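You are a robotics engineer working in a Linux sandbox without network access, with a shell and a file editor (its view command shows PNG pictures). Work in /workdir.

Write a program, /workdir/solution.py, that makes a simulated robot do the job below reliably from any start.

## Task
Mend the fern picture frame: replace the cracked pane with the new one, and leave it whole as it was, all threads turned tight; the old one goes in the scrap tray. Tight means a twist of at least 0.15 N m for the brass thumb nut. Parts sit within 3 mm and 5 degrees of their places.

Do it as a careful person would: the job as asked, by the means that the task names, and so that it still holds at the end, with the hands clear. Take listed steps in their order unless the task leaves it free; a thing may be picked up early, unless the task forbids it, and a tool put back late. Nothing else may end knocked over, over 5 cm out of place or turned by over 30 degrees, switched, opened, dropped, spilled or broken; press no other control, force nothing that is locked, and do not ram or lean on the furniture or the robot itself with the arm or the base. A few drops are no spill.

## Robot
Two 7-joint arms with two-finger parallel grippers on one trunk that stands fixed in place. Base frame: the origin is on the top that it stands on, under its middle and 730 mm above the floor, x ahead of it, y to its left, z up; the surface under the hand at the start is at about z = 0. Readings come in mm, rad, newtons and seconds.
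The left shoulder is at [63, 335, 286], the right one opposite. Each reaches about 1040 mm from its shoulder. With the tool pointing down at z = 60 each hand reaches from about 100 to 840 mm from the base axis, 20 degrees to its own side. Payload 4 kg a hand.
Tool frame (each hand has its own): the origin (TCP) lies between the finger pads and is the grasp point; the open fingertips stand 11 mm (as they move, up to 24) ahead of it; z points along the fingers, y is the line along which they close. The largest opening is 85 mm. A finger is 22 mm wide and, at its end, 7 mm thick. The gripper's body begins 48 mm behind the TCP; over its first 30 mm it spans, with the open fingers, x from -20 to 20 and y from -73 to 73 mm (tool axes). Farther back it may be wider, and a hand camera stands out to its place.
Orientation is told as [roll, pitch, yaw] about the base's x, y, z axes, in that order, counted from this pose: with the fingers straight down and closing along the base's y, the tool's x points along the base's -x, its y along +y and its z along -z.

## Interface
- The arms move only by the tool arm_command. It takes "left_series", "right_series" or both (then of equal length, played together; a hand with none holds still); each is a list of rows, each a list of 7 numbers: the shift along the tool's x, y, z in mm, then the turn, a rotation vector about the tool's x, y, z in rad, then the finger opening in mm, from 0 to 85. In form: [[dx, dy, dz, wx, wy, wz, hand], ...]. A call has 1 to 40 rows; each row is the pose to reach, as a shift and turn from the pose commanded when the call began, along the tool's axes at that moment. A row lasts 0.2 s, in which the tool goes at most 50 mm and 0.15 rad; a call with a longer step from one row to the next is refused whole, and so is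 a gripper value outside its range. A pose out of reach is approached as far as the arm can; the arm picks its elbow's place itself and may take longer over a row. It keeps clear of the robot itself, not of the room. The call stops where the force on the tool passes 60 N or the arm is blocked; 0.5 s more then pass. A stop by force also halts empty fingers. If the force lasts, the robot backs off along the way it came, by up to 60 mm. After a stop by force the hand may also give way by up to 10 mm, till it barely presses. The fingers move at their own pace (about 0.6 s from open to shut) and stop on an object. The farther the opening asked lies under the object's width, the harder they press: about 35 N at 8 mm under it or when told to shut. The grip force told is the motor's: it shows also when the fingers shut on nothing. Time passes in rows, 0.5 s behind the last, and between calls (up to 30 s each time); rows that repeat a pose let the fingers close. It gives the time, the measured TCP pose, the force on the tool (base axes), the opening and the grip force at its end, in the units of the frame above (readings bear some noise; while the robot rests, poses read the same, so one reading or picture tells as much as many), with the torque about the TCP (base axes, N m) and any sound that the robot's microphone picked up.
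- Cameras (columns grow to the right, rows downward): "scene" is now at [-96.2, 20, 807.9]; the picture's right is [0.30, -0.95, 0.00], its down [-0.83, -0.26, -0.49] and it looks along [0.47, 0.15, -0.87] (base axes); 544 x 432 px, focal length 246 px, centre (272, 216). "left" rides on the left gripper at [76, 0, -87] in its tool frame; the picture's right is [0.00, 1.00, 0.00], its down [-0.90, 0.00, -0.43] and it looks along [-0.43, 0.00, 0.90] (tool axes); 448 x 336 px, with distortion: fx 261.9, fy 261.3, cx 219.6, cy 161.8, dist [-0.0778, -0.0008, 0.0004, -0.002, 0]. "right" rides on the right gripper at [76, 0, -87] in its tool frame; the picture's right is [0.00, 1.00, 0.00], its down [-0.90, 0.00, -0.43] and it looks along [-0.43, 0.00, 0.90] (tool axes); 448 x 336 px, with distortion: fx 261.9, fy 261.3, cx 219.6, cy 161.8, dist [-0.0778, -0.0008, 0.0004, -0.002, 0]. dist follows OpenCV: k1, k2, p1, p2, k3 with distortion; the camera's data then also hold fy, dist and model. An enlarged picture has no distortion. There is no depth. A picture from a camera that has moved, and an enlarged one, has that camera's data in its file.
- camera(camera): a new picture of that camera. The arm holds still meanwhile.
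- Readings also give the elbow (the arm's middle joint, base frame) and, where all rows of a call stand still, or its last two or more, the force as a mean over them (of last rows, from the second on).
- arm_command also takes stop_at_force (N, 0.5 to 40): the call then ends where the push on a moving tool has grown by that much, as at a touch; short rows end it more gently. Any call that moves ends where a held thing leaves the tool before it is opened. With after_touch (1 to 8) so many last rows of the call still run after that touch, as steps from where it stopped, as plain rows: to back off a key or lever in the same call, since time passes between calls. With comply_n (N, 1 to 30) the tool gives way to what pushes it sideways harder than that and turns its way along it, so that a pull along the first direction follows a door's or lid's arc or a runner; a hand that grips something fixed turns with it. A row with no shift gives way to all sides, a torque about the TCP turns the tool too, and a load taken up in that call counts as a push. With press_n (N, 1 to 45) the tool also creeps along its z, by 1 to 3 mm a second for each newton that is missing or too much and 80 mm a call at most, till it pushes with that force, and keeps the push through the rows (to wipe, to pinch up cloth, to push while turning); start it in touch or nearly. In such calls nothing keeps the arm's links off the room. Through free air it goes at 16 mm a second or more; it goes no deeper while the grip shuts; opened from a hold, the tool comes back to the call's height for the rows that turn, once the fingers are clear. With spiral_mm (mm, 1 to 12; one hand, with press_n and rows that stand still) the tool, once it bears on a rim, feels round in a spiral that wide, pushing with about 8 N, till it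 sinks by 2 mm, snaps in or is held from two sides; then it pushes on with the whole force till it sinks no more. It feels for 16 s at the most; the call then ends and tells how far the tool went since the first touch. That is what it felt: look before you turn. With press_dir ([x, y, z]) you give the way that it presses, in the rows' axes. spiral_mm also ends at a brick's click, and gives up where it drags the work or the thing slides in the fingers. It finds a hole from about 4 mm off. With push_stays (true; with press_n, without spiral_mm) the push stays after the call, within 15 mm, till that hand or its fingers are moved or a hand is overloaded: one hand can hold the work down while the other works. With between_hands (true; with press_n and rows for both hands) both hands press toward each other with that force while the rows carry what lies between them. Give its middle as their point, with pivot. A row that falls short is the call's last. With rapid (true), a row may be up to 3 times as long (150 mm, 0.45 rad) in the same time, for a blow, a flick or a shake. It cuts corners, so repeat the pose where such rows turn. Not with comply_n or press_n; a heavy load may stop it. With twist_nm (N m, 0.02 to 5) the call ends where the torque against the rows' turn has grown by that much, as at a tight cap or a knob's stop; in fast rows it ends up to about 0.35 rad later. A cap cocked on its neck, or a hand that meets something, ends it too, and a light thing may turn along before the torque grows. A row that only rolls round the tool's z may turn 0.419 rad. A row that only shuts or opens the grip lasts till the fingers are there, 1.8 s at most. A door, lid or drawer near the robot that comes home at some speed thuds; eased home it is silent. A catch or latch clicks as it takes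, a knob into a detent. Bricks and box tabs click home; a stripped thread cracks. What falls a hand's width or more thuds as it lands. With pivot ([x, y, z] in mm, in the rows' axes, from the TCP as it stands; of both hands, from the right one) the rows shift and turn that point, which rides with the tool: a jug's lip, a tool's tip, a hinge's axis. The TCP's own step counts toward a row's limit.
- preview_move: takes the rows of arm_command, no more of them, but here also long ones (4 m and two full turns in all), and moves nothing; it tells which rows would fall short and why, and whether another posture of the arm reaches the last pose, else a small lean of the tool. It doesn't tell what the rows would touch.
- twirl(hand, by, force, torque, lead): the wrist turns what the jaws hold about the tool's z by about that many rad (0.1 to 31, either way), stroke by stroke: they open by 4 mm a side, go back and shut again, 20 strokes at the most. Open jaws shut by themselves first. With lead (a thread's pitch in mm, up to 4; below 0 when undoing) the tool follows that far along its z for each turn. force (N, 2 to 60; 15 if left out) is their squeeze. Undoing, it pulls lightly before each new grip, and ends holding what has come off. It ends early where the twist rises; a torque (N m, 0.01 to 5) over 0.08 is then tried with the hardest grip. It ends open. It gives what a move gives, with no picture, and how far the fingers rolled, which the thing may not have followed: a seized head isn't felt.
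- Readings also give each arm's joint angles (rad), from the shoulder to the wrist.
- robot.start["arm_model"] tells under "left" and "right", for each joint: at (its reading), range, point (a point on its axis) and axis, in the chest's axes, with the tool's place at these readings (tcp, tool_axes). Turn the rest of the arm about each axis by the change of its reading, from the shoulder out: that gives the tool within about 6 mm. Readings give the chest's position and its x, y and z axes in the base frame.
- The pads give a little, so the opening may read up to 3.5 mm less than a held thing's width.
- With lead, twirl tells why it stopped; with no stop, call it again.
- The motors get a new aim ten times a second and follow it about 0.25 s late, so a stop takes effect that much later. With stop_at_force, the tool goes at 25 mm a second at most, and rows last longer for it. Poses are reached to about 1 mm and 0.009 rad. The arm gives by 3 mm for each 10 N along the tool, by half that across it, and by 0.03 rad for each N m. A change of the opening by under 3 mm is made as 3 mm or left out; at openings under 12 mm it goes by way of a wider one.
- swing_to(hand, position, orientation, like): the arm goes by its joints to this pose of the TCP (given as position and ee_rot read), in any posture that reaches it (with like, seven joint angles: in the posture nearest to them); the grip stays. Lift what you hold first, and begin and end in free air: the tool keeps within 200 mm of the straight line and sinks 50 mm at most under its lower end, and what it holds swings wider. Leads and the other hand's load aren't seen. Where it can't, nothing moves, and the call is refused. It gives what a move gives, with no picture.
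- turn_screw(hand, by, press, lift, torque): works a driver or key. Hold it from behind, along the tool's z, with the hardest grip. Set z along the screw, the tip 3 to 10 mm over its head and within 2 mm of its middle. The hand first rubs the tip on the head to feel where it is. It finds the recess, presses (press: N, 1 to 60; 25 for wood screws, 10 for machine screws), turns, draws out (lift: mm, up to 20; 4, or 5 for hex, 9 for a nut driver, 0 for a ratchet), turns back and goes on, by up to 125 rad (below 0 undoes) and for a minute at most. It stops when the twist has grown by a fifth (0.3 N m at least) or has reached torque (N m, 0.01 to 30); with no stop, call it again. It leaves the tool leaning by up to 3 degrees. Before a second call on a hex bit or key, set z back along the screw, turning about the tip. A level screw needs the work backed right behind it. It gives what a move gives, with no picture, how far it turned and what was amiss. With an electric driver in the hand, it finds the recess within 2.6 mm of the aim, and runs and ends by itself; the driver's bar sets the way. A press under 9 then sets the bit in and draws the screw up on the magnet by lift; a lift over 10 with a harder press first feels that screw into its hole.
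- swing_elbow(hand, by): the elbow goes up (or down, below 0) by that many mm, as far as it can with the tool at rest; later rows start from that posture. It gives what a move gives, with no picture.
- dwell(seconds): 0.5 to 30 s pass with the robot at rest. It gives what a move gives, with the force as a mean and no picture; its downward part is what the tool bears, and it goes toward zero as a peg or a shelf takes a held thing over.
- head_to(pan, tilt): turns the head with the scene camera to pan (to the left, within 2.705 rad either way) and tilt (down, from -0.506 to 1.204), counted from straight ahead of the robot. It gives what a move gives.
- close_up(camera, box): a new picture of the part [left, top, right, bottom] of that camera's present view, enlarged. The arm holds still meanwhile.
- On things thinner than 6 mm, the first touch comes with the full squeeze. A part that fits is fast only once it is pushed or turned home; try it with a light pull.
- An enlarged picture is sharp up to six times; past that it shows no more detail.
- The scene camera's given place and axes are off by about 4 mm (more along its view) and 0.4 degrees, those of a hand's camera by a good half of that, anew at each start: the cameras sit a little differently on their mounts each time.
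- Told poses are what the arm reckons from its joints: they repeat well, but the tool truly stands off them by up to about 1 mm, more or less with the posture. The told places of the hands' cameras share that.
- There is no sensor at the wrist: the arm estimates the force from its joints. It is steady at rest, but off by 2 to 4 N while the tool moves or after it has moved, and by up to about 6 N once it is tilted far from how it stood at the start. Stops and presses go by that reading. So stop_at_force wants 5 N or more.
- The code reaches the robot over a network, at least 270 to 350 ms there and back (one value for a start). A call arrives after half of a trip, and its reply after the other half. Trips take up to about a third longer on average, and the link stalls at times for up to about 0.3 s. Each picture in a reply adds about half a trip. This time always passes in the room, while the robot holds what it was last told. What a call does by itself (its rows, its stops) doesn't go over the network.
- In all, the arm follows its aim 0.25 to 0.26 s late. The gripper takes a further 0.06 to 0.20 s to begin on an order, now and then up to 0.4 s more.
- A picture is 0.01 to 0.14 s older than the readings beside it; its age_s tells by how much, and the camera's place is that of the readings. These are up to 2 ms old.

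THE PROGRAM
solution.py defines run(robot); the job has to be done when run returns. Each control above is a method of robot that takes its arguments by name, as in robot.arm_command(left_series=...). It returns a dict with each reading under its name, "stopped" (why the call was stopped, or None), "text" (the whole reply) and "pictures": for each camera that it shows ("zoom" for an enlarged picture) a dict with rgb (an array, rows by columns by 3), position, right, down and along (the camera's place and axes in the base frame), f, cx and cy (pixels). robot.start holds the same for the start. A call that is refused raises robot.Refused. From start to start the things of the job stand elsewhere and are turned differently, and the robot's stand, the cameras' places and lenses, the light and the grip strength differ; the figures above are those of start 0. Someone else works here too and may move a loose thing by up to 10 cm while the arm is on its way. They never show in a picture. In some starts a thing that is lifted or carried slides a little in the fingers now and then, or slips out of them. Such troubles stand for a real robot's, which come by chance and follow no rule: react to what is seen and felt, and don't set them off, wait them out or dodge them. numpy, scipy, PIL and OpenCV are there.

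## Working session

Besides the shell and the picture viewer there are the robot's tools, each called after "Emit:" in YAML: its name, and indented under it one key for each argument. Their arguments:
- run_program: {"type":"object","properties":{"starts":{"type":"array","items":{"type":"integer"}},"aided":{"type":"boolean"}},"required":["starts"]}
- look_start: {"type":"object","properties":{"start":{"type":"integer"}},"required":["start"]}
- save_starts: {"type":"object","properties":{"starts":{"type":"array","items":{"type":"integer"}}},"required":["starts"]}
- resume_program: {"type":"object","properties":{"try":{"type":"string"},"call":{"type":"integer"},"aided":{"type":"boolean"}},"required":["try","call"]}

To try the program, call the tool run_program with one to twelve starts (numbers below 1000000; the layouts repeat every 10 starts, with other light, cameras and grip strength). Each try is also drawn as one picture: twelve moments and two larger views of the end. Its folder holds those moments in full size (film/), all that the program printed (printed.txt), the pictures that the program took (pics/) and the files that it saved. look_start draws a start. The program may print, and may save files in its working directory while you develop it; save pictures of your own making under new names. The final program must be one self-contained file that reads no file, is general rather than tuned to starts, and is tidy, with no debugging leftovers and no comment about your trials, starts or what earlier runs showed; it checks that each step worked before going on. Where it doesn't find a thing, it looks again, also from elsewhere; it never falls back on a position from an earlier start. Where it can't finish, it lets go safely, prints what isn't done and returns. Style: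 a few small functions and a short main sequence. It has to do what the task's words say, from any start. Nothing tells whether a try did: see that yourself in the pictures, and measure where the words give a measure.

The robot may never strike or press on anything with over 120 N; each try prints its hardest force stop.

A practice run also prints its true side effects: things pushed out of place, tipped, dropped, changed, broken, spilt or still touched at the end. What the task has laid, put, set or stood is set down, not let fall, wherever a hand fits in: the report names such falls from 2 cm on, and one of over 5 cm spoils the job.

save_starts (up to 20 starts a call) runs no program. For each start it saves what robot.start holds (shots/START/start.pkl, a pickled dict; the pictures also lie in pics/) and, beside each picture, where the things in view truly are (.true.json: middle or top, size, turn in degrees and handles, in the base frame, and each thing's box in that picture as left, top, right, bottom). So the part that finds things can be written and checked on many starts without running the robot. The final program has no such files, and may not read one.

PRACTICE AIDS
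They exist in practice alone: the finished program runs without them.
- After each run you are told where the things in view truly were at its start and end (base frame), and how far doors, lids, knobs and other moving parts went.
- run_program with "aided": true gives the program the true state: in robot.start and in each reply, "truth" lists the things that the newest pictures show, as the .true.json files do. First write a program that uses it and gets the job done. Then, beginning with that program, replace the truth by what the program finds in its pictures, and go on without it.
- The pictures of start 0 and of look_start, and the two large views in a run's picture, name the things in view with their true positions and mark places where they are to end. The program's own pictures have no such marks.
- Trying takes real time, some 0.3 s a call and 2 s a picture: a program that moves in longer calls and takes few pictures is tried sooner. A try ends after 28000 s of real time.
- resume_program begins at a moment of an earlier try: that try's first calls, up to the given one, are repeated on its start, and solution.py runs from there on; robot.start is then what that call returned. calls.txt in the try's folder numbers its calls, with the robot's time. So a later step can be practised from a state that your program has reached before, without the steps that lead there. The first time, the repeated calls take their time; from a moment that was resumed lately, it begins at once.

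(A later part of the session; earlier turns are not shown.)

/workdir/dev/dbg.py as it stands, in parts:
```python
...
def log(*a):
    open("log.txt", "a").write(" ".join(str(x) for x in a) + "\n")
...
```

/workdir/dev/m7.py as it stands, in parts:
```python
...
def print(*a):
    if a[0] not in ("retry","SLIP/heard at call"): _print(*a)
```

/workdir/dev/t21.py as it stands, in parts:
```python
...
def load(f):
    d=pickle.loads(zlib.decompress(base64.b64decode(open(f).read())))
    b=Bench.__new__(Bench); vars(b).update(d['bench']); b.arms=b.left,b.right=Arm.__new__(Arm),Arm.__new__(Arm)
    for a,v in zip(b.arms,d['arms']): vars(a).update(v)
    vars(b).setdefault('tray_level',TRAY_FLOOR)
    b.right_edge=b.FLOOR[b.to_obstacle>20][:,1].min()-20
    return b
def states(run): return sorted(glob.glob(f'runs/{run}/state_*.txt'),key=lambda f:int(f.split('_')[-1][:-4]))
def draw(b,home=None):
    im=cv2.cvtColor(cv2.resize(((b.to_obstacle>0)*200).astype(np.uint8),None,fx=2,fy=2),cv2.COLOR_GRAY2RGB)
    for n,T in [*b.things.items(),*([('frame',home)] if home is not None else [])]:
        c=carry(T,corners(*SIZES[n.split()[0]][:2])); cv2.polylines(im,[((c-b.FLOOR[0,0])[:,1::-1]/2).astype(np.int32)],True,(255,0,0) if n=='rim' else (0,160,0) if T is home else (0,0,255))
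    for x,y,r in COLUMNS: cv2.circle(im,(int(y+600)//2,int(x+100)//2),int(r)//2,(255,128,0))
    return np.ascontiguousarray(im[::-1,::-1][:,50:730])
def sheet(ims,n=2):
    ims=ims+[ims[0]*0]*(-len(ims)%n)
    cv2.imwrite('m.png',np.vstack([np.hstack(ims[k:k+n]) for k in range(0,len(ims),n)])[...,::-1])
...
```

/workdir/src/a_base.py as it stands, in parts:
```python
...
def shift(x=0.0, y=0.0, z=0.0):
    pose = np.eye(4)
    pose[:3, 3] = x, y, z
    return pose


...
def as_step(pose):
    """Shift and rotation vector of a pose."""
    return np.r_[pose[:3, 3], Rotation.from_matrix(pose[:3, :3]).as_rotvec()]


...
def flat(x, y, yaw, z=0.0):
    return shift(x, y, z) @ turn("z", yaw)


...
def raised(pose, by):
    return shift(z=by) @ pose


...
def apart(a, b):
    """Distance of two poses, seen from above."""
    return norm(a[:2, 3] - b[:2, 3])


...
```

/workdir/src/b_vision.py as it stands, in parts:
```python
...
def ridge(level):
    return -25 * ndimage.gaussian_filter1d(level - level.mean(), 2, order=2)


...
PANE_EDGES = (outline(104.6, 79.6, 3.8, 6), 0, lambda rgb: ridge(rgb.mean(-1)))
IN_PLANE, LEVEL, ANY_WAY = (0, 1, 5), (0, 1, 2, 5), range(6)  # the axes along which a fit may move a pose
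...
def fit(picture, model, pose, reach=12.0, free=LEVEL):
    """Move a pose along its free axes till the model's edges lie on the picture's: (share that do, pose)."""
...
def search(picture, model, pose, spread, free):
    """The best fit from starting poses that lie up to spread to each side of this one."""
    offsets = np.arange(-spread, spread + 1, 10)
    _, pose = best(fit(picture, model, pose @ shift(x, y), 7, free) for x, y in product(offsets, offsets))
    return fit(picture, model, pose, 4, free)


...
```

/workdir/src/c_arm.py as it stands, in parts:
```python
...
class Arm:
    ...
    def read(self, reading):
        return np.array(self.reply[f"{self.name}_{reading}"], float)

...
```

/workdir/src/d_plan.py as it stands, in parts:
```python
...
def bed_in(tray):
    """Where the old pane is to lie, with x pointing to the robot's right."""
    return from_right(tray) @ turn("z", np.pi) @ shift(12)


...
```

```bash
cd /workdir && cat dev/t21.py dev/t32.py dev/m3.py dev/m7.py dev/build.py dev/ed.py lq mp.py; ls runs/020_start72
```

```text
import sys,glob,pickle,zlib,base64
src=''.join(open(f).read() for f in sorted(glob.glob('/workdir/src/*.py')))
exec(src)
np.set_printoptions(precision=1,suppress=True,linewidth=200)
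def load(f):
    d=pickle.loads(zlib.decompress(base64.b64decode(open(f).read())))
    b=Bench.__new__(Bench); vars(b).update(d['bench']); b.arms=b.left,b.right=Arm.__new__(Arm),Arm.__new__(Arm)
    for a,v in zip(b.arms,d['arms']): vars(a).update(v)
    vars(b).setdefault('tray_level',TRAY_FLOOR)
    b.right_edge=b.FLOOR[b.to_obstacle>20][:,1].min()-20
    return b
def states(run): return sorted(glob.glob(f'runs/{run}/state_*.txt'),key=lambda f:int(f.split('_')[-1][:-4]))
def draw(b,home=None):
    im=cv2.cvtColor(cv2.resize(((b.to_obstacle>0)*200).astype(np.uint8),None,fx=2,fy=2),cv2.COLOR_GRAY2RGB)
    for n,T in [*b.things.items(),*([('frame',home)] if home is not None else [])]:
        c=carry(T,corners(*SIZES[n.split()[0]][:2])); cv2.polylines(im,[((c-b.FLOOR[0,0])[:,1::-1]/2).astype(np.int32)],True,(255,0,0) if n=='rim' else (0,160,0) if T is home else (0,0,255))
    for x,y,r in COLUMNS: cv2.circle(im,(int(y+600)//2,int(x+100)//2),int(r)//2,(255,128,0))
    return np.ascontiguousarray(im[::-1,::-1][:,50:730])
def sheet(ims,n=2):
    ims=ims+[ims[0]*0]*(-len(ims)%n)
    cv2.imwrite('m.png',np.vstack([np.hstack(ims[k:k+n]) for k in range(0,len(ims),n)])[...,::-1])
if __name__=='__main__':
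    ims=[]
    for s in (30,31,32,33,34,35,36,37,28,39):
        S=states(f'015_start{s}'); b=load(S[min(len(S)-1,7)]); im=draw(b,load(S[0]).things['frame']); cv2.putText(im,str(s),(10,30),0,1,(255,255,0)); ims.append(im)
    sheet(ims)
import os; os.environ['OMP_NUM_THREADS']=os.environ['OPENBLAS_NUM_THREADS']='1'
exec(open('dev/t31.py').read())
__name__='__main__'
def job(i): return whole(i)
with mp.Pool() as p:
    for l in p.imap(job,eval(sys.argv[1])): print(l,flush=True)
for n in ("fit","search","spot","work_place","rim_place","choose_pane_grip","loose_nuts","thread_holds","start_thread","still_there","seated"): traced(n)
def stepped(name):
    f=globals()[name]
    def g(bench,*a):
        k=[x for x in a if isinstance(x,int)]
        checkpoint(bench,f"{bench.robot.n}"); log("=== step",name,*k)
        try: r=f(bench,*a)
        except Exception as e: log("=== RAISED",name,repr(e)); print("raised",name,repr(e)); log(traceback.format_exc()); raise
        if r is False or (r is not None and not r): log("=== FAILED",name,*k); print("retry",name,*k)
        return r
    globals()[name]=g
for n in ("make_room","take_off_nut","lay_rim_aside","scrap_old_pane","put_on_new_pane","put_on_rim","put_on_nut","slide_frame"): stepped(n)
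_run=run
def run(robot):
    try: _run(Spy(robot))
    except Exception as e: log(traceback.format_exc()); print(repr(e))
for n in ("fit","search","spot","work_place","rim_place","choose_pane_grip","loose_nuts","thread_holds","start_thread","still_there","seated","nut_attitude","nut_place","nut_approach","fallen_rim","recognise","change_grip"): traced(n)
def stepped(name):
    f=globals()[name]
    def g(bench,*a):
        k=[x for x in a if isinstance(x,int)]
        checkpoint(bench,f"{bench.robot.n}"); log("=== step",name,*k)
        try: r=f(bench,*a)
        except Exception as e: log("=== RAISED",name,repr(e)); print("raised",name,repr(e)); log(traceback.format_exc()); raise
        if r is False or (r is not None and not r): log("=== FAILED",name,*k); print("retry",name,*k)
        return r
    globals()[name]=g
for n in ("make_room","take_off_nut","lay_rim_aside","scrap_old_pane","put_on_new_pane","put_on_rim","put_on_nut","slide_frame"): stepped(n)
_run=run
def run(robot):
    try: _run(Spy(robot))
    except Exception as e: log(traceback.format_exc()); print(repr(e))

QUOTA={"take_off_nut":2,"lay_rim_aside":2,"put_on_rim":2,"put_on_nut":2}
NOW=[None]; RNG=[]
def mark(name):
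    f=globals()[name]
    def g(bench,*a):
        if not RNG: RNG.append(np.random.default_rng(int(abs(bench.things["frame"][0,3])*1000)))
        outer=NOW[0]; NOW[0]=outer or name
        try: return f(bench,*a)
        finally: NOW[0]=outer
    globals()[name]=g
for n in QUOTA: mark(n)
_play=Arm.play
def play(s,rows,**g):
    rows=np.array(rows,float)
    if s.loaded and QUOTA.get(NOW[0]) and not g and len(rows)>3 and norm(rows[-1,:3])>20 and rows[:,6].max()<=s.opening and RNG[0].random()<(.45 if "rim" in NOW[0] else .15)*(1 if norm(rows[-1,:2])>20 else .3):
        QUOTA[NOW[0]]-=1; n=RNG[0].integers(1,len(rows)); o=s.opening
        _play(s,rows[:n]); _play(s,[[0]*6+[s.read("grip_width")+8]]); _play(s,[[0]*6+[o]])
        log("=== DROP",NOW[0],P(s.pose)); print("drop",NOW[0],s.robot.n); raise Dropped("test")
    return _play(s,rows,**g)
Arm.play=play
_print=print
def print(*a):
    if a[0] not in ("retry","SLIP/heard at call"): _print(*a)
"""build.py main [statefile]: solution.py = src + debug + main"""
import sys,glob
s=''.join(open(f).read() for f in sorted(glob.glob('/workdir/src/*.py')))
if len(sys.argv)>1:
    s+=open('/workdir/dev/dbg.py').read()+'STATE = %r\n'%(open(sys.argv[2]).read() if len(sys.argv)>2 else '')+open(sys.argv[1]).read()
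open('/workdir/solution.py','w').write(s); compile(s,'solution.py','exec')
def sub(p,*pairs):
    s=open(p).read()
    for a,b in pairs:
        assert a in s,(p,a); s=s.replace(a,b)
    open(p,'w').write(s)
def between(p,a,b,new):
    s=open(p).read(); i=s.index(a); j=s.index(b,i) if b else len(s)
    open(p,'w').write(s[:i]+new+s[j:])
#!/bin/bash
# lq run from to : compact log between call numbers
awk -v a=$2 -v b=$3 '/^[0-9]+ /{n=$1} n>=a&&n<=b' runs/${1/_/_*}/log.txt | grep -v "^[0-9]* close_up\|^  File\|^    [a-z~]\|^     *[~^]\|checkpoint\|^Traceback\|^$" | sed -E "s/ \[ ?-?[0-9]\.[0-9]? +-?[0-9]\.[0-9]? +-?[0-9]\.[0-9]? +-?[0-9]\.[0-9]? [^]]*\]/${J:+&}/; s/; the commanded pose.*//; s/arm_c //; s/stop_at_force/sf/; s/ +/ /g; s/brass thumb //" | cut -c1-${4:-170}
# mp.py cols scale run:call,call ...   (from the pickled pictures)
import sys,glob,pickle,cv2,numpy as np
ims=[]
for a in sys.argv[3:]:
    r,c=a.split(':'); d=glob.glob('runs/'+r.replace('_','_*'))[0]
    for k in c.split(','):
        im=cv2.resize(pickle.load(open(f'{d}/p{k}.pkl','rb'))['rgb'],(int(448*float(sys.argv[2])),int(336*float(sys.argv[2]))))
        cv2.putText(im,f'{r}:{k}',(5,18),0,.55,(255,255,0),2); ims.append(im)
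n=int(sys.argv[1]); ims+=[ims[0]*0]*(-len(ims)%n)
cv2.imwrite('m.png',np.vstack([np.hstack(ims[k:k+n]) for k in range(0,len(ims),n)])[...,::-1])
calls.txt
film
film.png
log.txt
p109.pkl
p119.pkl
p126.pkl
p129.pkl
p13.pkl
p144.pkl
p15.pkl
p165.pkl
p168.pkl
p18.pkl
p207.pkl
p22.pkl
p220.pkl
p227.pkl
p25.pkl
p259.pkl
p265.pkl
p298.pkl
p30.pkl
p301.pkl
p32.pkl
p334.pkl
p337.pkl
p34.pkl
p348.pkl
p351.pkl
p36.pkl
p362.pkl
p365.pkl
p376.pkl
p379.pkl
p38.pkl
p389.pkl
p391.pkl
p402.pkl
p405.pkl
p416.pkl
p419.pkl
p43.pkl
p430.pkl
p433.pkl
p444.pkl
p447.pkl
p458.pkl
p461.pkl
p472.pkl
p475.pkl
p48.pkl
p486.pkl
p489.pkl
p497.pkl
p51.pkl
p54.pkl
p61.pkl
p7.pkl
p8.pkl
p91.pkl
pics
printed.txt
solution.py
state_103.txt
state_116.txt
state_140.txt
state_159.txt
state_204.txt
state_22.txt
state_220.txt
state_259.txt
state_298.txt
state_334.txt
state_348.txt
state_362.txt
state_376.txt
state_389.txt
state_402.txt
state_416.txt
state_430.txt
state_444.txt
state_458.txt
state_472.txt
state_486.txt
state_54.txt
state_88.txt
```

```bash
cd /workdir && cat dev/t31.py dev/dbg.py; cat > dev/t40.py <<'E'
exec(open('dev/t21.py').read().split("if __name__")[0])
ims=[]
for s in range(70,80):
    S=states(f'020_start{s}'); b=load(S[min(len(S)-1,2)]); im=draw(b,load(S[0]).things['frame']); cv2.putText(im,str(s),(10,30),0,1,(255,255,0)); ims.append(im)
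sheet(ims)
E
python dev/t40.py
```

```text
__name__='x'
exec(open('dev/t21.py').read())
import time,multiprocessing as mp
OFF={6:(-50,-150),7:(0,100),8:(0,100),9:(0,-200)}
def gap(b,n,m):
    A=b.things[n]; pts=carry(A,np.vstack([outline(*SIZES[n][:2],0,0)[:,:3],corners(*SIZES[n][:2])]))
    return box_distance(carry(inv(b.things[m]),pts)[:,:2],SIZES[m][:2]).min()
def make(i):
    L=i%10; b=load(states('015_start36' if L==6 else f'017_start4{L}')[0])
    if i>=10:
        r=np.random.default_rng(i); dx,dy=OFF.get(L,(0,0))
        while True:
            b.things=dict(frame=flat(r.uniform(183,335)+dx,r.uniform(135,220)+dy,np.radians(r.uniform(-120,-60))),
              pane=flat(r.uniform(220,315)+dx,r.uniform(455,545)+dy,np.radians(r.uniform(*PY))),
              tray=flat(r.uniform(285,335)+dx,r.uniform(-140,-50)+dy,np.radians(r.uniform(*TY))))
            if min(gap(b,'frame','pane'),gap(b,'frame','tray'))>GAP and min(b.room(carry(b.things[n],BORDER),frame=None,pane=None,tray=None) for n in ('frame','pane'))>0: break
    return b
PY,TY,GAP=(-120,-60),(-120,-60),12
def whole(i):
    b=make(i); t=time.time(); home=b.things['frame']; out=[f'{i}']
    try:
        W=work_place(b); out.append('slide %s %.0f e%.0f'%((W-home)[:2,3].round(),np.degrees(yaw_of(inv(home)@W)),bar_grip(b,raised(home,RIM_SEAT),raised(W,RIM_SEAT))[0]))
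        nuts=[(nut_arm(b,p)[1],k,p) for k,p in enumerate(carry(W,STUDS))]
        out.append('lvl%d'%[e for e in (ROOM,ROOM/2,0,-99) if can_work(b,W,e)][0])
        b.things['frame']=W; R=b.things['rim']=next(p for p in (rim_place(b,W,e) for e in (ROOM,9,5,0)) if p is not None); e,a,g=bar_grip(b,raised(W,RIM_SEAT),R,glass=W,**studs_of(W)); out.append('rim %s %s e%.0f q%.1f'%(R[:2,3],a.name[0],min(e,b.room(carry(R,BORDER),rim=None)),a.posture(R@g)[0]-.3*a.twist(R@g) if a is b.right else 9))
        for a,k,p in nuts:
            a.aim=a.above(p,110); n=nut_place(b,a); q=n[:3,3]; h=nut_grip(n); b.things[f'nut {k}']=shift(*q); el=a.posture(h)[0]-.3*a.twist(h)
            if b.level_at(q): out.append('INTRAY')
            out.append('%s%d,%d%s'%(a.name[0],q[0],q[1],'!%.1f'%el if a is b.right and el<.1 else ''))
        for a in {a for a,_,_ in nuts}:
            out.append('['+a.name[0])
            a.aim=a.above(W[:3,3],110)
            for lean in (-.785,.785):
                try: n=nut_place(b,a,lean); out.append('%d,%d,%d:%.0f'%(*n[:3,3],nut_hold(b,a,n[:3,3],(0,lean))[0]))
                except Unfinished: out.append('NONE')
            out.append(']')
        for old in (True,False):
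            g,f=choose_pane_grip(b,old); fr=from_right(W); a=b.right
            way=scoop_path(fr,AT_FRAME,g,2)+(way_to_tray(fr,b.things['tray'],g)+scoop_path(bed_in(b.things['tray']),AT_TRAY,turned_over(g),3)[::-1] if old else way_to_frame(fr,from_right(b.things['pane']),g)[::-1]+scoop_path(from_right(b.things['pane']),AT_BLOCK,g,3)[::-1])
            Q=np.array([a.posture(p,f) for e in zip(way,way[1:]) for p in line(*e,5)])
            out.append('%s q6>%.2f q1>%.2f'%('F' if f else 'n',abs(Q[:,5]).min(),Q[:,0].min()))
    except Unfinished as e: out.append('FAIL '+str(e))
    return ' '.join(out)+' %.0fs'%(time.time()-t)


# ======================================================== development only
import pickle, base64, zlib, warnings, time, traceback
np.set_printoptions(precision=2, suppress=True, linewidth=200)
DEPTH = []
def log(*a):
    open("log.txt", "a").write(" ".join(str(x) for x in a) + "\n")
def P(T): return None if T is None else np.r_[T[:3, 3], np.degrees(Rotation.from_matrix(T[:3, :3]).as_euler("xyz"))]
class Spy:
    def __init__(s, robot, n=0): s.r, s.start, s.Refused, s.n, s.truth = robot, robot.start, robot.Refused, n, {}
    def __getattr__(s, name):
        def call(**k):
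            s.n += 1
            try: r = getattr(s.r, name)(**k)
            except s.Refused as e: log(s.n, name, "REFUSED", e); raise
            h = k.get("hand") or ("left" if "left_series" in k else "right" if "right_series" in k else None)
            if h:
                extra = [l for l in r["text"].split("\n") if not l.startswith(("left_", "right_", "chest", "head", "time", "left joints allow", "right joints allow"))]
                log(s.n, name[:5], h[0], len(k.get(h + "_series", [])), *[f"{a}={b}" for a, b in k.items() if "series" not in a and a not in ("hand", "position", "orientation", "like")],
                    "t", r.get("time"), *[str(r[h + "_" + q]).replace(" ", "") for q in ("position", "ft_force", "torque", "grip_width", "finger_force")], np.round(r[h + "_joint angles"], 1), r["stopped"] or "", extra or "")
            else: log(s.n, name, k.get("camera", ""))
            s.last = r
            if "left the tool" in str(r.get("stopped")) or "heard" in r.get("text",""): print("SLIP/heard at call", s.n)
            for t in r.get("truth", []):
                if any(w in t["name"] for w in ("pane", "nut", "rim", "fern", "tray", "block")):
                    c = np.array(t["centre"]); old = s.truth.setdefault(t["name"], [])
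                    if not any(norm(c - o) < 2.5 for o in old[-(12 if "nut" in t["name"] else 1):]):
                        old.append(c); log("      T", t["name"], c, t.get("yaw"), t.get("tilt"))
            return r
        return call
def traced(name):
    f = globals()[name]
    def g(*a, **k):
        DEPTH.append(name)
        try: r = f(*a, **k)
        finally: DEPTH.pop()
        if DEPTH and DEPTH[-1] in ("search", "still_there", "fallen_rim"): return r
        show = lambda x: P(x) if isinstance(x, np.ndarray) and x.shape == (4, 4) else round(float(x), 2) if isinstance(x, float) else x.name if isinstance(x, Arm) else x
        log("   >", name, *[x for x in a if isinstance(x, str)], *(map(show, r) if isinstance(r, tuple) else [show(r)]))
        return r
    globals()[name] = g
_look = Arm.look
def look(s, *a):
    p = _look(s, *a); pickle.dump(p, open(f"p{s.robot.n}.pkl", "wb")); return p
Arm.look = look
def checkpoint(bench, tag):
    d = dict(n=bench.robot.n, bench={k: v for k, v in vars(bench).items() if k not in ("robot", "arms", "left", "right")},
             arms=[{k: v for k, v in vars(a).items() if k not in ("robot", "reply")} for a in bench.arms])
    d["bench"]["to_obstacle"] = bench.to_obstacle.round()
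    for a in d["arms"]: a["lens"] = dict(a["lens"], rgb=a["lens"]["rgb"] * 0)
    open(f"state_{tag}.txt", "w").write(base64.b64encode(zlib.compress(pickle.dumps(d))).decode())
    log("=== checkpoint", tag, "after call", bench.robot.n)
def restore(robot):
    if not STATE: return Bench(Spy(robot))
    d = pickle.loads(zlib.decompress(base64.b64decode(STATE)))
    bench = Bench.__new__(Bench); bench.robot = Spy(robot, d["n"]); vars(bench).update(d["bench"])
    bench.arms = bench.left, bench.right = Arm.__new__(Arm), Arm.__new__(Arm)
    for a, v in zip(bench.arms, d["arms"]): vars(a).update(v, robot=bench.robot, reply=robot.start)
    for a in bench.arms:
        if np.allclose(a.aim, a.rest, atol=.2): a.aim = a.rest
    return bench
def scene(bench, point, r=150):
    pic = bench.robot.camera(camera="scene")["pictures"]["scene"] if not hasattr(Spy, "pic") else Spy.pic
    Spy.pic = pic
    return close_up(bench.robot, "scene", pic, np.array(point, float) + corners(r, r))
```

View /workdir/m.png

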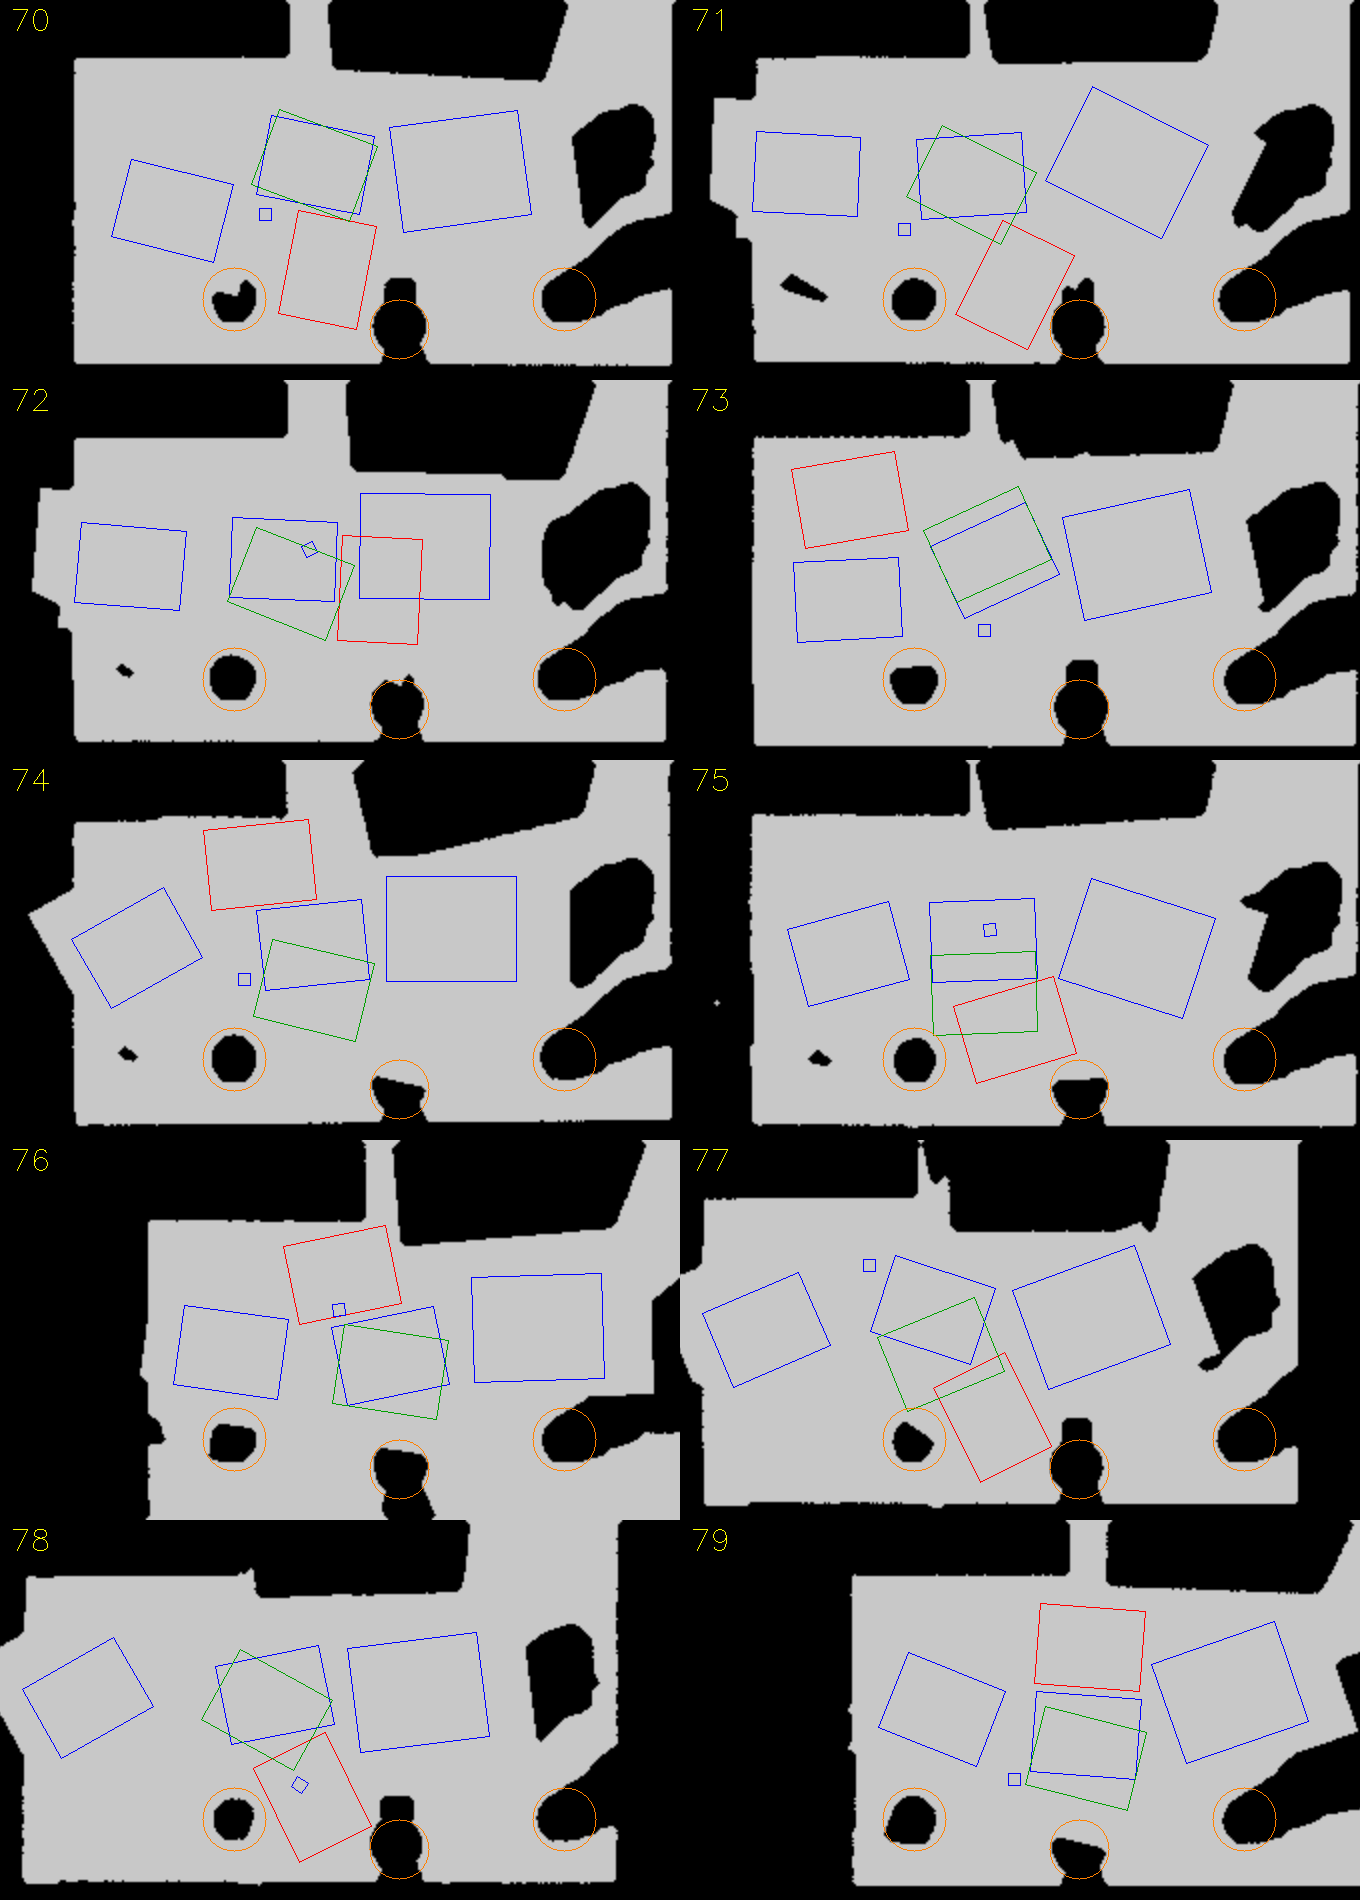

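```bash
cd /workdir && grep -n "step scrap_old_pane" -A60 runs/020_start71/log.txt | cut -c1-170 | grep -v arm_c | head -40; for r in runs/018_* runs/019_* runs/020_*; do grep "step scrap_old_pane" -A90 $r/log.txt | grep -B1 "> search" | tail -0; done
```

```text
364:=== step scrap_old_pane
368-225 close_up right
369-   > fit 1.0 [334.48 -96.21   1.91   0.     0.    63.12]
370-   > recognise [334.48 -96.21   0.     0.     0.    63.12]
372-227 close_up right
373-   > fit 0.99 [306.72 215.37   0.17   0.     0.    93.95]
374-   > recognise [306.72 215.37   0.     0.     0.    93.95]
375-   > choose_pane_grip [-104.    0.    2.  -90.    0.  -90.] False
377-229 swing r 0 t 715.7 [354.9,97.2,274.9] [-1.5,-3.3,0.9] [-0.4,0.0,-0.17] 84.8 0.0 [ 0.4  0.7  0.   2.3 -1.9  1.4  1.8]  
379-231 close_up right
380-   > still_there True
383-      T cracked pane [307. 216.  77.] -86.0 5
386-      T cracked pane [307. 215. 123.] -86.0 7
388-      T cracked pane [ 307. -152.  120.] 63.0 123
390-      T cracked pane [ 311. -142.  101.] 63.0 130
392-      T cracked pane [ 312. -142.   86.] 63.0 130
394-      T cracked pane [ 312. -140.   84.] 63.0 131
396-      T cracked pane [ 323. -120.   14.] 63.0 176
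397-      T scrap tray [ 333. -100.   15.] -117.0 0
399-      T cracked pane [ 324. -119.    6.] 63.0 180
401-243 swing r 0 t 759.6 [398.3,-298.1,399.5] [0.0,2.0,-0.2] [-0.41,0.15,-0.07] 60.4 0.1 [ 0.1  0.1 -0.   1.5  0.   1.6 -0. ]  
402-244 swing r 0 t 762.1 [318.5,-109.3,400.1] [1.0,1.5,-0.7] [-0.35,0.2,-0.08] 60.4 0.0 [ 0.6  0.1 -0.1  1.5  0.   1.6 -0. ]  
404-246 close_up right
405-   > fit 1.0 [333.5  -99.02   1.9    0.     0.    63.13]
406-   > recognise [333.5  -99.02   0.     0.     0.    63.13]
407-247 close_up right
408-   > search 0.56 [ 323.41 -118.83    4.      0.      0.     63.17]
409-=== RAISED scrap_old_pane Unfinished('the cracked pane does not lie in the tray')
410-Traceback (most recent call last):
411-  File "solution.py", line 1400, in g
412-    try: r=f(bench,*a)
413-           ~^^^^^^^^^^
414-  File "solution.py", line 1247, in scrap_old_pane
415-    raise Unfinished("the cracked pane does not lie in the tray")
416-<run_path>.Unfinished: the cracked pane does not lie in the tray
417-
```

```bash
cd /workdir && cat > dev/t41.py <<'E'
import os; os.environ['OMP_NUM_THREADS']=os.environ['OPENBLAS_NUM_THREADS']='1'
exec(open('dev/t21.py').read().split("if __name__")[0])
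import re,multiprocessing as mp
def job(r):
    t=open(r+'/log.txt').read()
    if 'step scrap_old_pane' not in t: return None
    t=t[t.index('step scrap_old_pane'):]; t=t[:t.index('===',10)] if '===' in t[10:] else t
    ns=re.findall(r'^(\d+) close_up right',t,re.M); m=re.search(r'> fit \S+ \[(.*)\]',t); v=np.array(m.group(1).split(),float)
    tray=flat(v[0],v[1],np.radians(v[5])); out=[r]
    for n in (ns[0],ns[-2],ns[-1]):
        p=pickle.load(open(f'{r}/p{n}.pkl','rb')); s,q=search(p,PANE_EDGES,raised(tray,4),20,IN_PLANE); out.append('%s %.2f %s'%(n,s,as_step(inv(tray)@q)[[0,1,5]]*(1,1,57)))
    return ' | '.join(out)
with mp.Pool() as p:
    for l in p.imap(job,sorted(glob.glob('runs/01[89]_*')+glob.glob('runs/020_*'))):
        if l: print(l)
E
python dev/t41.py; python mp.py 3 1 020_71:225,246,247
```

```text
runs/018_start50 | 219 0.50 [ 27.8 -23.4  -0. ] | 240 0.96 [-23.9  -0.6   0.3] | 241 0.99 [-23.7  -0.6   0.2]
runs/018_start51 | 231 0.50 [ 25.1 -27.    0.2] | 252 0.99 [-25.7   0.6  -0.2] | 253 0.99 [-25.8   0.6  -0.2]
runs/018_start52 | 233 0.50 [ 26.  -24.6  -0. ] | 253 0.93 [-24.    0.5  -0. ] | 254 0.93 [-24.    0.6  -0. ]
runs/018_start53 | 229 0.50 [ 28.6 -23.1   0. ] | 250 1.00 [-23.9   0.4   0.4] | 251 1.00 [-24.1   0.3   0.4]
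runs/018_start54 | 231 0.50 [ 26.9 -24.2   0.1] | 251 1.00 [-23.8   0.1   0.1] | 252 1.00 [-23.8   0.1   0.1]
runs/018_start55 | 223 0.50 [ 25.1 -26.6   0.1] | 244 1.00 [-28.9  -0.6  -0.1] | 245 1.00 [-28.9  -0.5  -0.1]
runs/018_start56 | 230 0.50 [ 30.2 -22.   -0. ] | 250 0.97 [-23.4  -0.4  -0.2] | 251 0.98 [-23.4  -0.4  -0.1]
runs/018_start58 | 229 0.50 [ 26.8 -24.2  -0. ] | 249 1.00 [-24.6  -0.4   0. ] | 250 1.00 [-24.7  -0.2   0. ]
runs/018_start59 | 238 0.50 [-30.  -22.   -0.1] | 259 1.00 [-16.5  -3.7   0.1] | 260 1.00 [-16.5  -3.8   0.1]
runs/020_start70 | 229 0.50 [ 27.8 -23.3   0. ] | 250 0.89 [-24.8   1.2  -0.1] | 251 0.88 [-24.7   1.1  -0.1]
runs/020_start71 | 225 0.50 [ 24.5 -26.8   0. ] | 246 0.55 [-25.   -0.5   0.1] | 247 0.56 [-25.2  -0.3   0.1]
runs/020_start73 | 245 0.50 [ 28.2 -23.2  -0. ] | 266 0.99 [-23.8   0.1  -0.1] | 267 0.99 [-23.8   0.1  -0.1]
runs/020_start75 | 227 0.50 [ 24.9 -26.3   0.1] | 248 0.72 [-24.6   2.2   0.1] | 249 0.78 [-24.6   2.2  -0. ]
runs/020_start76 | 334 0.31 [ 16.2 -22.3  -0. ] | 355 1.00 [-24.8   1.9  -0.2] | 356 1.00 [-24.7   1.9  -0.2]
runs/020_start77 | 214 0.50 [ 28.1 -23.7  -0. ] | 235 0.99 [-23.4   0.5   0.4] | 236 0.99 [-23.3   0.4   0.4]
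runs/020_start79 | 282 0.50 [-30.  -22.4  -0. ] | 304 1.00 [-19.4  -0.4   0.1] | 305 1.00 [-19.5  -0.4   0.1]
```

View /workdir/m.png

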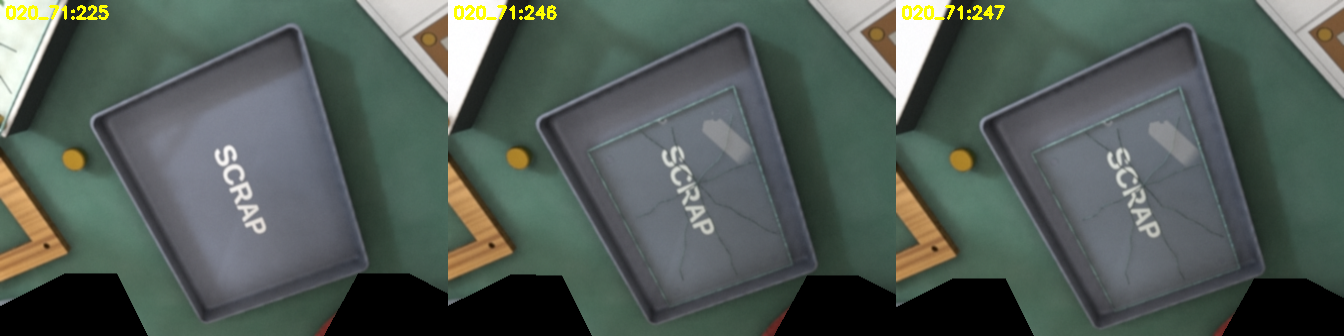

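```bash
cd /workdir && cat > dev/t41.py <<'E'
import os; os.environ['OMP_NUM_THREADS']=os.environ['OPENBLAS_NUM_THREADS']='1'
exec(open('dev/t21.py').read().split("if __name__")[0])
import re,multiprocessing as mp
M2=(PANE_EDGES[0],0,lambda rgb: ridge(rgb.mean(-1))/(rgb.mean()+0.3))
M3=(PANE_EDGES[0],0,lambda rgb: ridge(rgb[...,1])/(rgb.mean()+0.3))
M4=(PANE_EDGES[0],0,lambda rgb: ridge(rgb@(-1,2,0))/(rgb.mean()+0.3))
def job(r):
    t=open(r+'/log.txt').read()
    if 'step scrap_old_pane' not in t: return None
    t=t[t.index('step scrap_old_pane'):]; t=t[:t.index('===',10)] if '===' in t[10:] else t
    ns=re.findall(r'^(\d+) close_up right',t,re.M); m=re.search(r'> fit \S+ \[(.*)\]',t); v=np.array(m.group(1).split(),float)
    tray=flat(v[0],v[1],np.radians(v[5])); out=[r]
    for n in (ns[0],ns[-1]):
      p=pickle.load(open(f'{r}/p{n}.pkl','rb'))
      for M in (PANE_EDGES,M2,M3,M4):
        e=raised(bed_in(tray)@shift(10),4)
        s,q=fit(p,M,e,12,IN_PLANE); out.append('%.2f %2.0f'%(s,apart(q,e)))
      out.append('')
    return ' | '.join(out)
with mp.Pool() as p:
    for l in p.imap(job,sorted(glob.glob('runs/01[789]_*')+glob.glob('runs/020_*'))):
        if l: print(l)
E
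python dev/t41.py
```

```text
runs/017_start40 | 0.22 14 | 0.22 14 | 0.22 14 | 0.22 15 |  | 0.74  6 | 0.88  6 | 0.93  6 | 0.97  5 | 
runs/017_start41 | 0.00  4 | 0.12 17 | 0.14 17 | 0.14 17 |  | 0.89  4 | 0.94  4 | 0.96  4 | 0.99  4 | 
runs/017_start43 | 0.22 14 | 0.50 27 | 0.50 27 | 0.01  7 |  | 0.99  1 | 0.99  1 | 1.00  1 | 1.00  1 | 
runs/017_start44 | 0.00  5 | 0.02  5 | 0.03  5 | 0.04 10 |  | 0.99  1 | 1.00  1 | 1.00  1 | 1.00  1 | 
runs/017_start45 | 0.05  5 | 0.32 17 | 0.18  5 | 0.19  5 |  | 1.00  2 | 1.00  2 | 1.00  2 | 1.00  2 | 
runs/017_start47 | 0.00  4 | 0.00  4 | 0.00  4 | 0.00  4 |  | 0.99  2 | 1.00  2 | 1.00  2 | 1.00  2 | 
runs/017_start48 | 0.00  5 | 0.06  6 | 0.06  5 | 0.06  5 |  | 1.00  2 | 1.00  2 | 1.00  2 | 1.00  2 | 
runs/017_start49 | 0.21  8 | 0.22  8 | 0.22  8 | 0.22  8 |  | 0.65  5 | 0.71  5 | 0.94  9 | 0.97  9 | 
runs/018_start50 | 0.22 18 | 0.22 15 | 0.22 14 | 0.24 20 |  | 0.97  2 | 0.99  2 | 1.00  2 | 1.00  2 | 
runs/018_start51 | 0.00  4 | 0.01  7 | 0.03 19 | 0.04  8 |  | 0.99  4 | 0.99  4 | 0.99  4 | 0.99  4 | 
runs/018_start52 | 0.00  4 | 0.00  5 | 0.00  5 | 0.00  5 |  | 0.94  2 | 0.98  2 | 0.99  2 | 0.99  2 | 
runs/018_start53 | 0.22 14 | 0.22 14 | 0.22 14 | 0.02  3 |  | 1.00  2 | 1.00  2 | 1.00  2 | 1.00  2 | 
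runs/018_start54 | 0.00  0 | 0.00  4 | 0.00  5 | 0.00  4 |  | 1.00  2 | 1.00  2 | 1.00  2 | 1.00  2 | 
runs/018_start55 | 0.03  5 | 0.15  7 | 0.14  8 | 0.22 17 |  | 0.99  7 | 1.00  7 | 1.00  7 | 1.00  7 | 
runs/018_start56 | 0.22 11 | 0.22 11 | 0.22 11 | 0.22 11 |  | 0.99  1 | 0.99  1 | 1.00  1 | 1.00  1 | 
runs/018_start58 | 0.00  4 | 0.29 25 | 0.01 17 | 0.03  5 |  | 0.99  3 | 1.00  3 | 1.00  3 | 1.00  3 | 
runs/018_start59 | 0.22  8 | 0.22  8 | 0.22  8 | 0.22 11 |  | 0.77  5 | 0.78  5 | 1.00  7 | 1.00  7 | 
runs/020_start70 | 0.21 14 | 0.22 14 | 0.22 14 | 0.22 14 |  | 0.88  3 | 0.96  3 | 0.97  3 | 0.98  3 | 
runs/020_start71 | 0.00  0 | 0.00 12 | 0.00 12 | 0.00 12 |  | 0.56  3 | 0.76  3 | 0.86  3 | 0.96  3 | 
runs/020_start73 | 0.22 13 | 0.22 13 | 0.22 13 | 0.22 13 |  | 0.99  2 | 0.99  2 | 1.00  2 | 1.00  2 | 
runs/020_start75 | 0.00  0 | 0.00  3 | 0.03 29 | 0.00  5 |  | 0.79  3 | 0.94  3 | 0.97  3 | 1.00  3 | 
runs/020_start76 | 0.22 12 | 0.22 12 | 0.22 15 | 0.23 12 |  | 0.99  3 | 0.99  3 | 1.00  3 | 1.00  3 | 
runs/020_start77 | 0.00  4 | 0.03  5 | 0.33 24 | 0.03  6 |  | 1.00  1 | 1.00  1 | 1.00  1 | 1.00  1 | 
runs/020_start79 | 0.22  8 | 0.22  8 | 0.22  9 | 0.22  9 |  | 1.00  3 | 1.00  3 | 1.00  3 | 1.00  3 | 
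```

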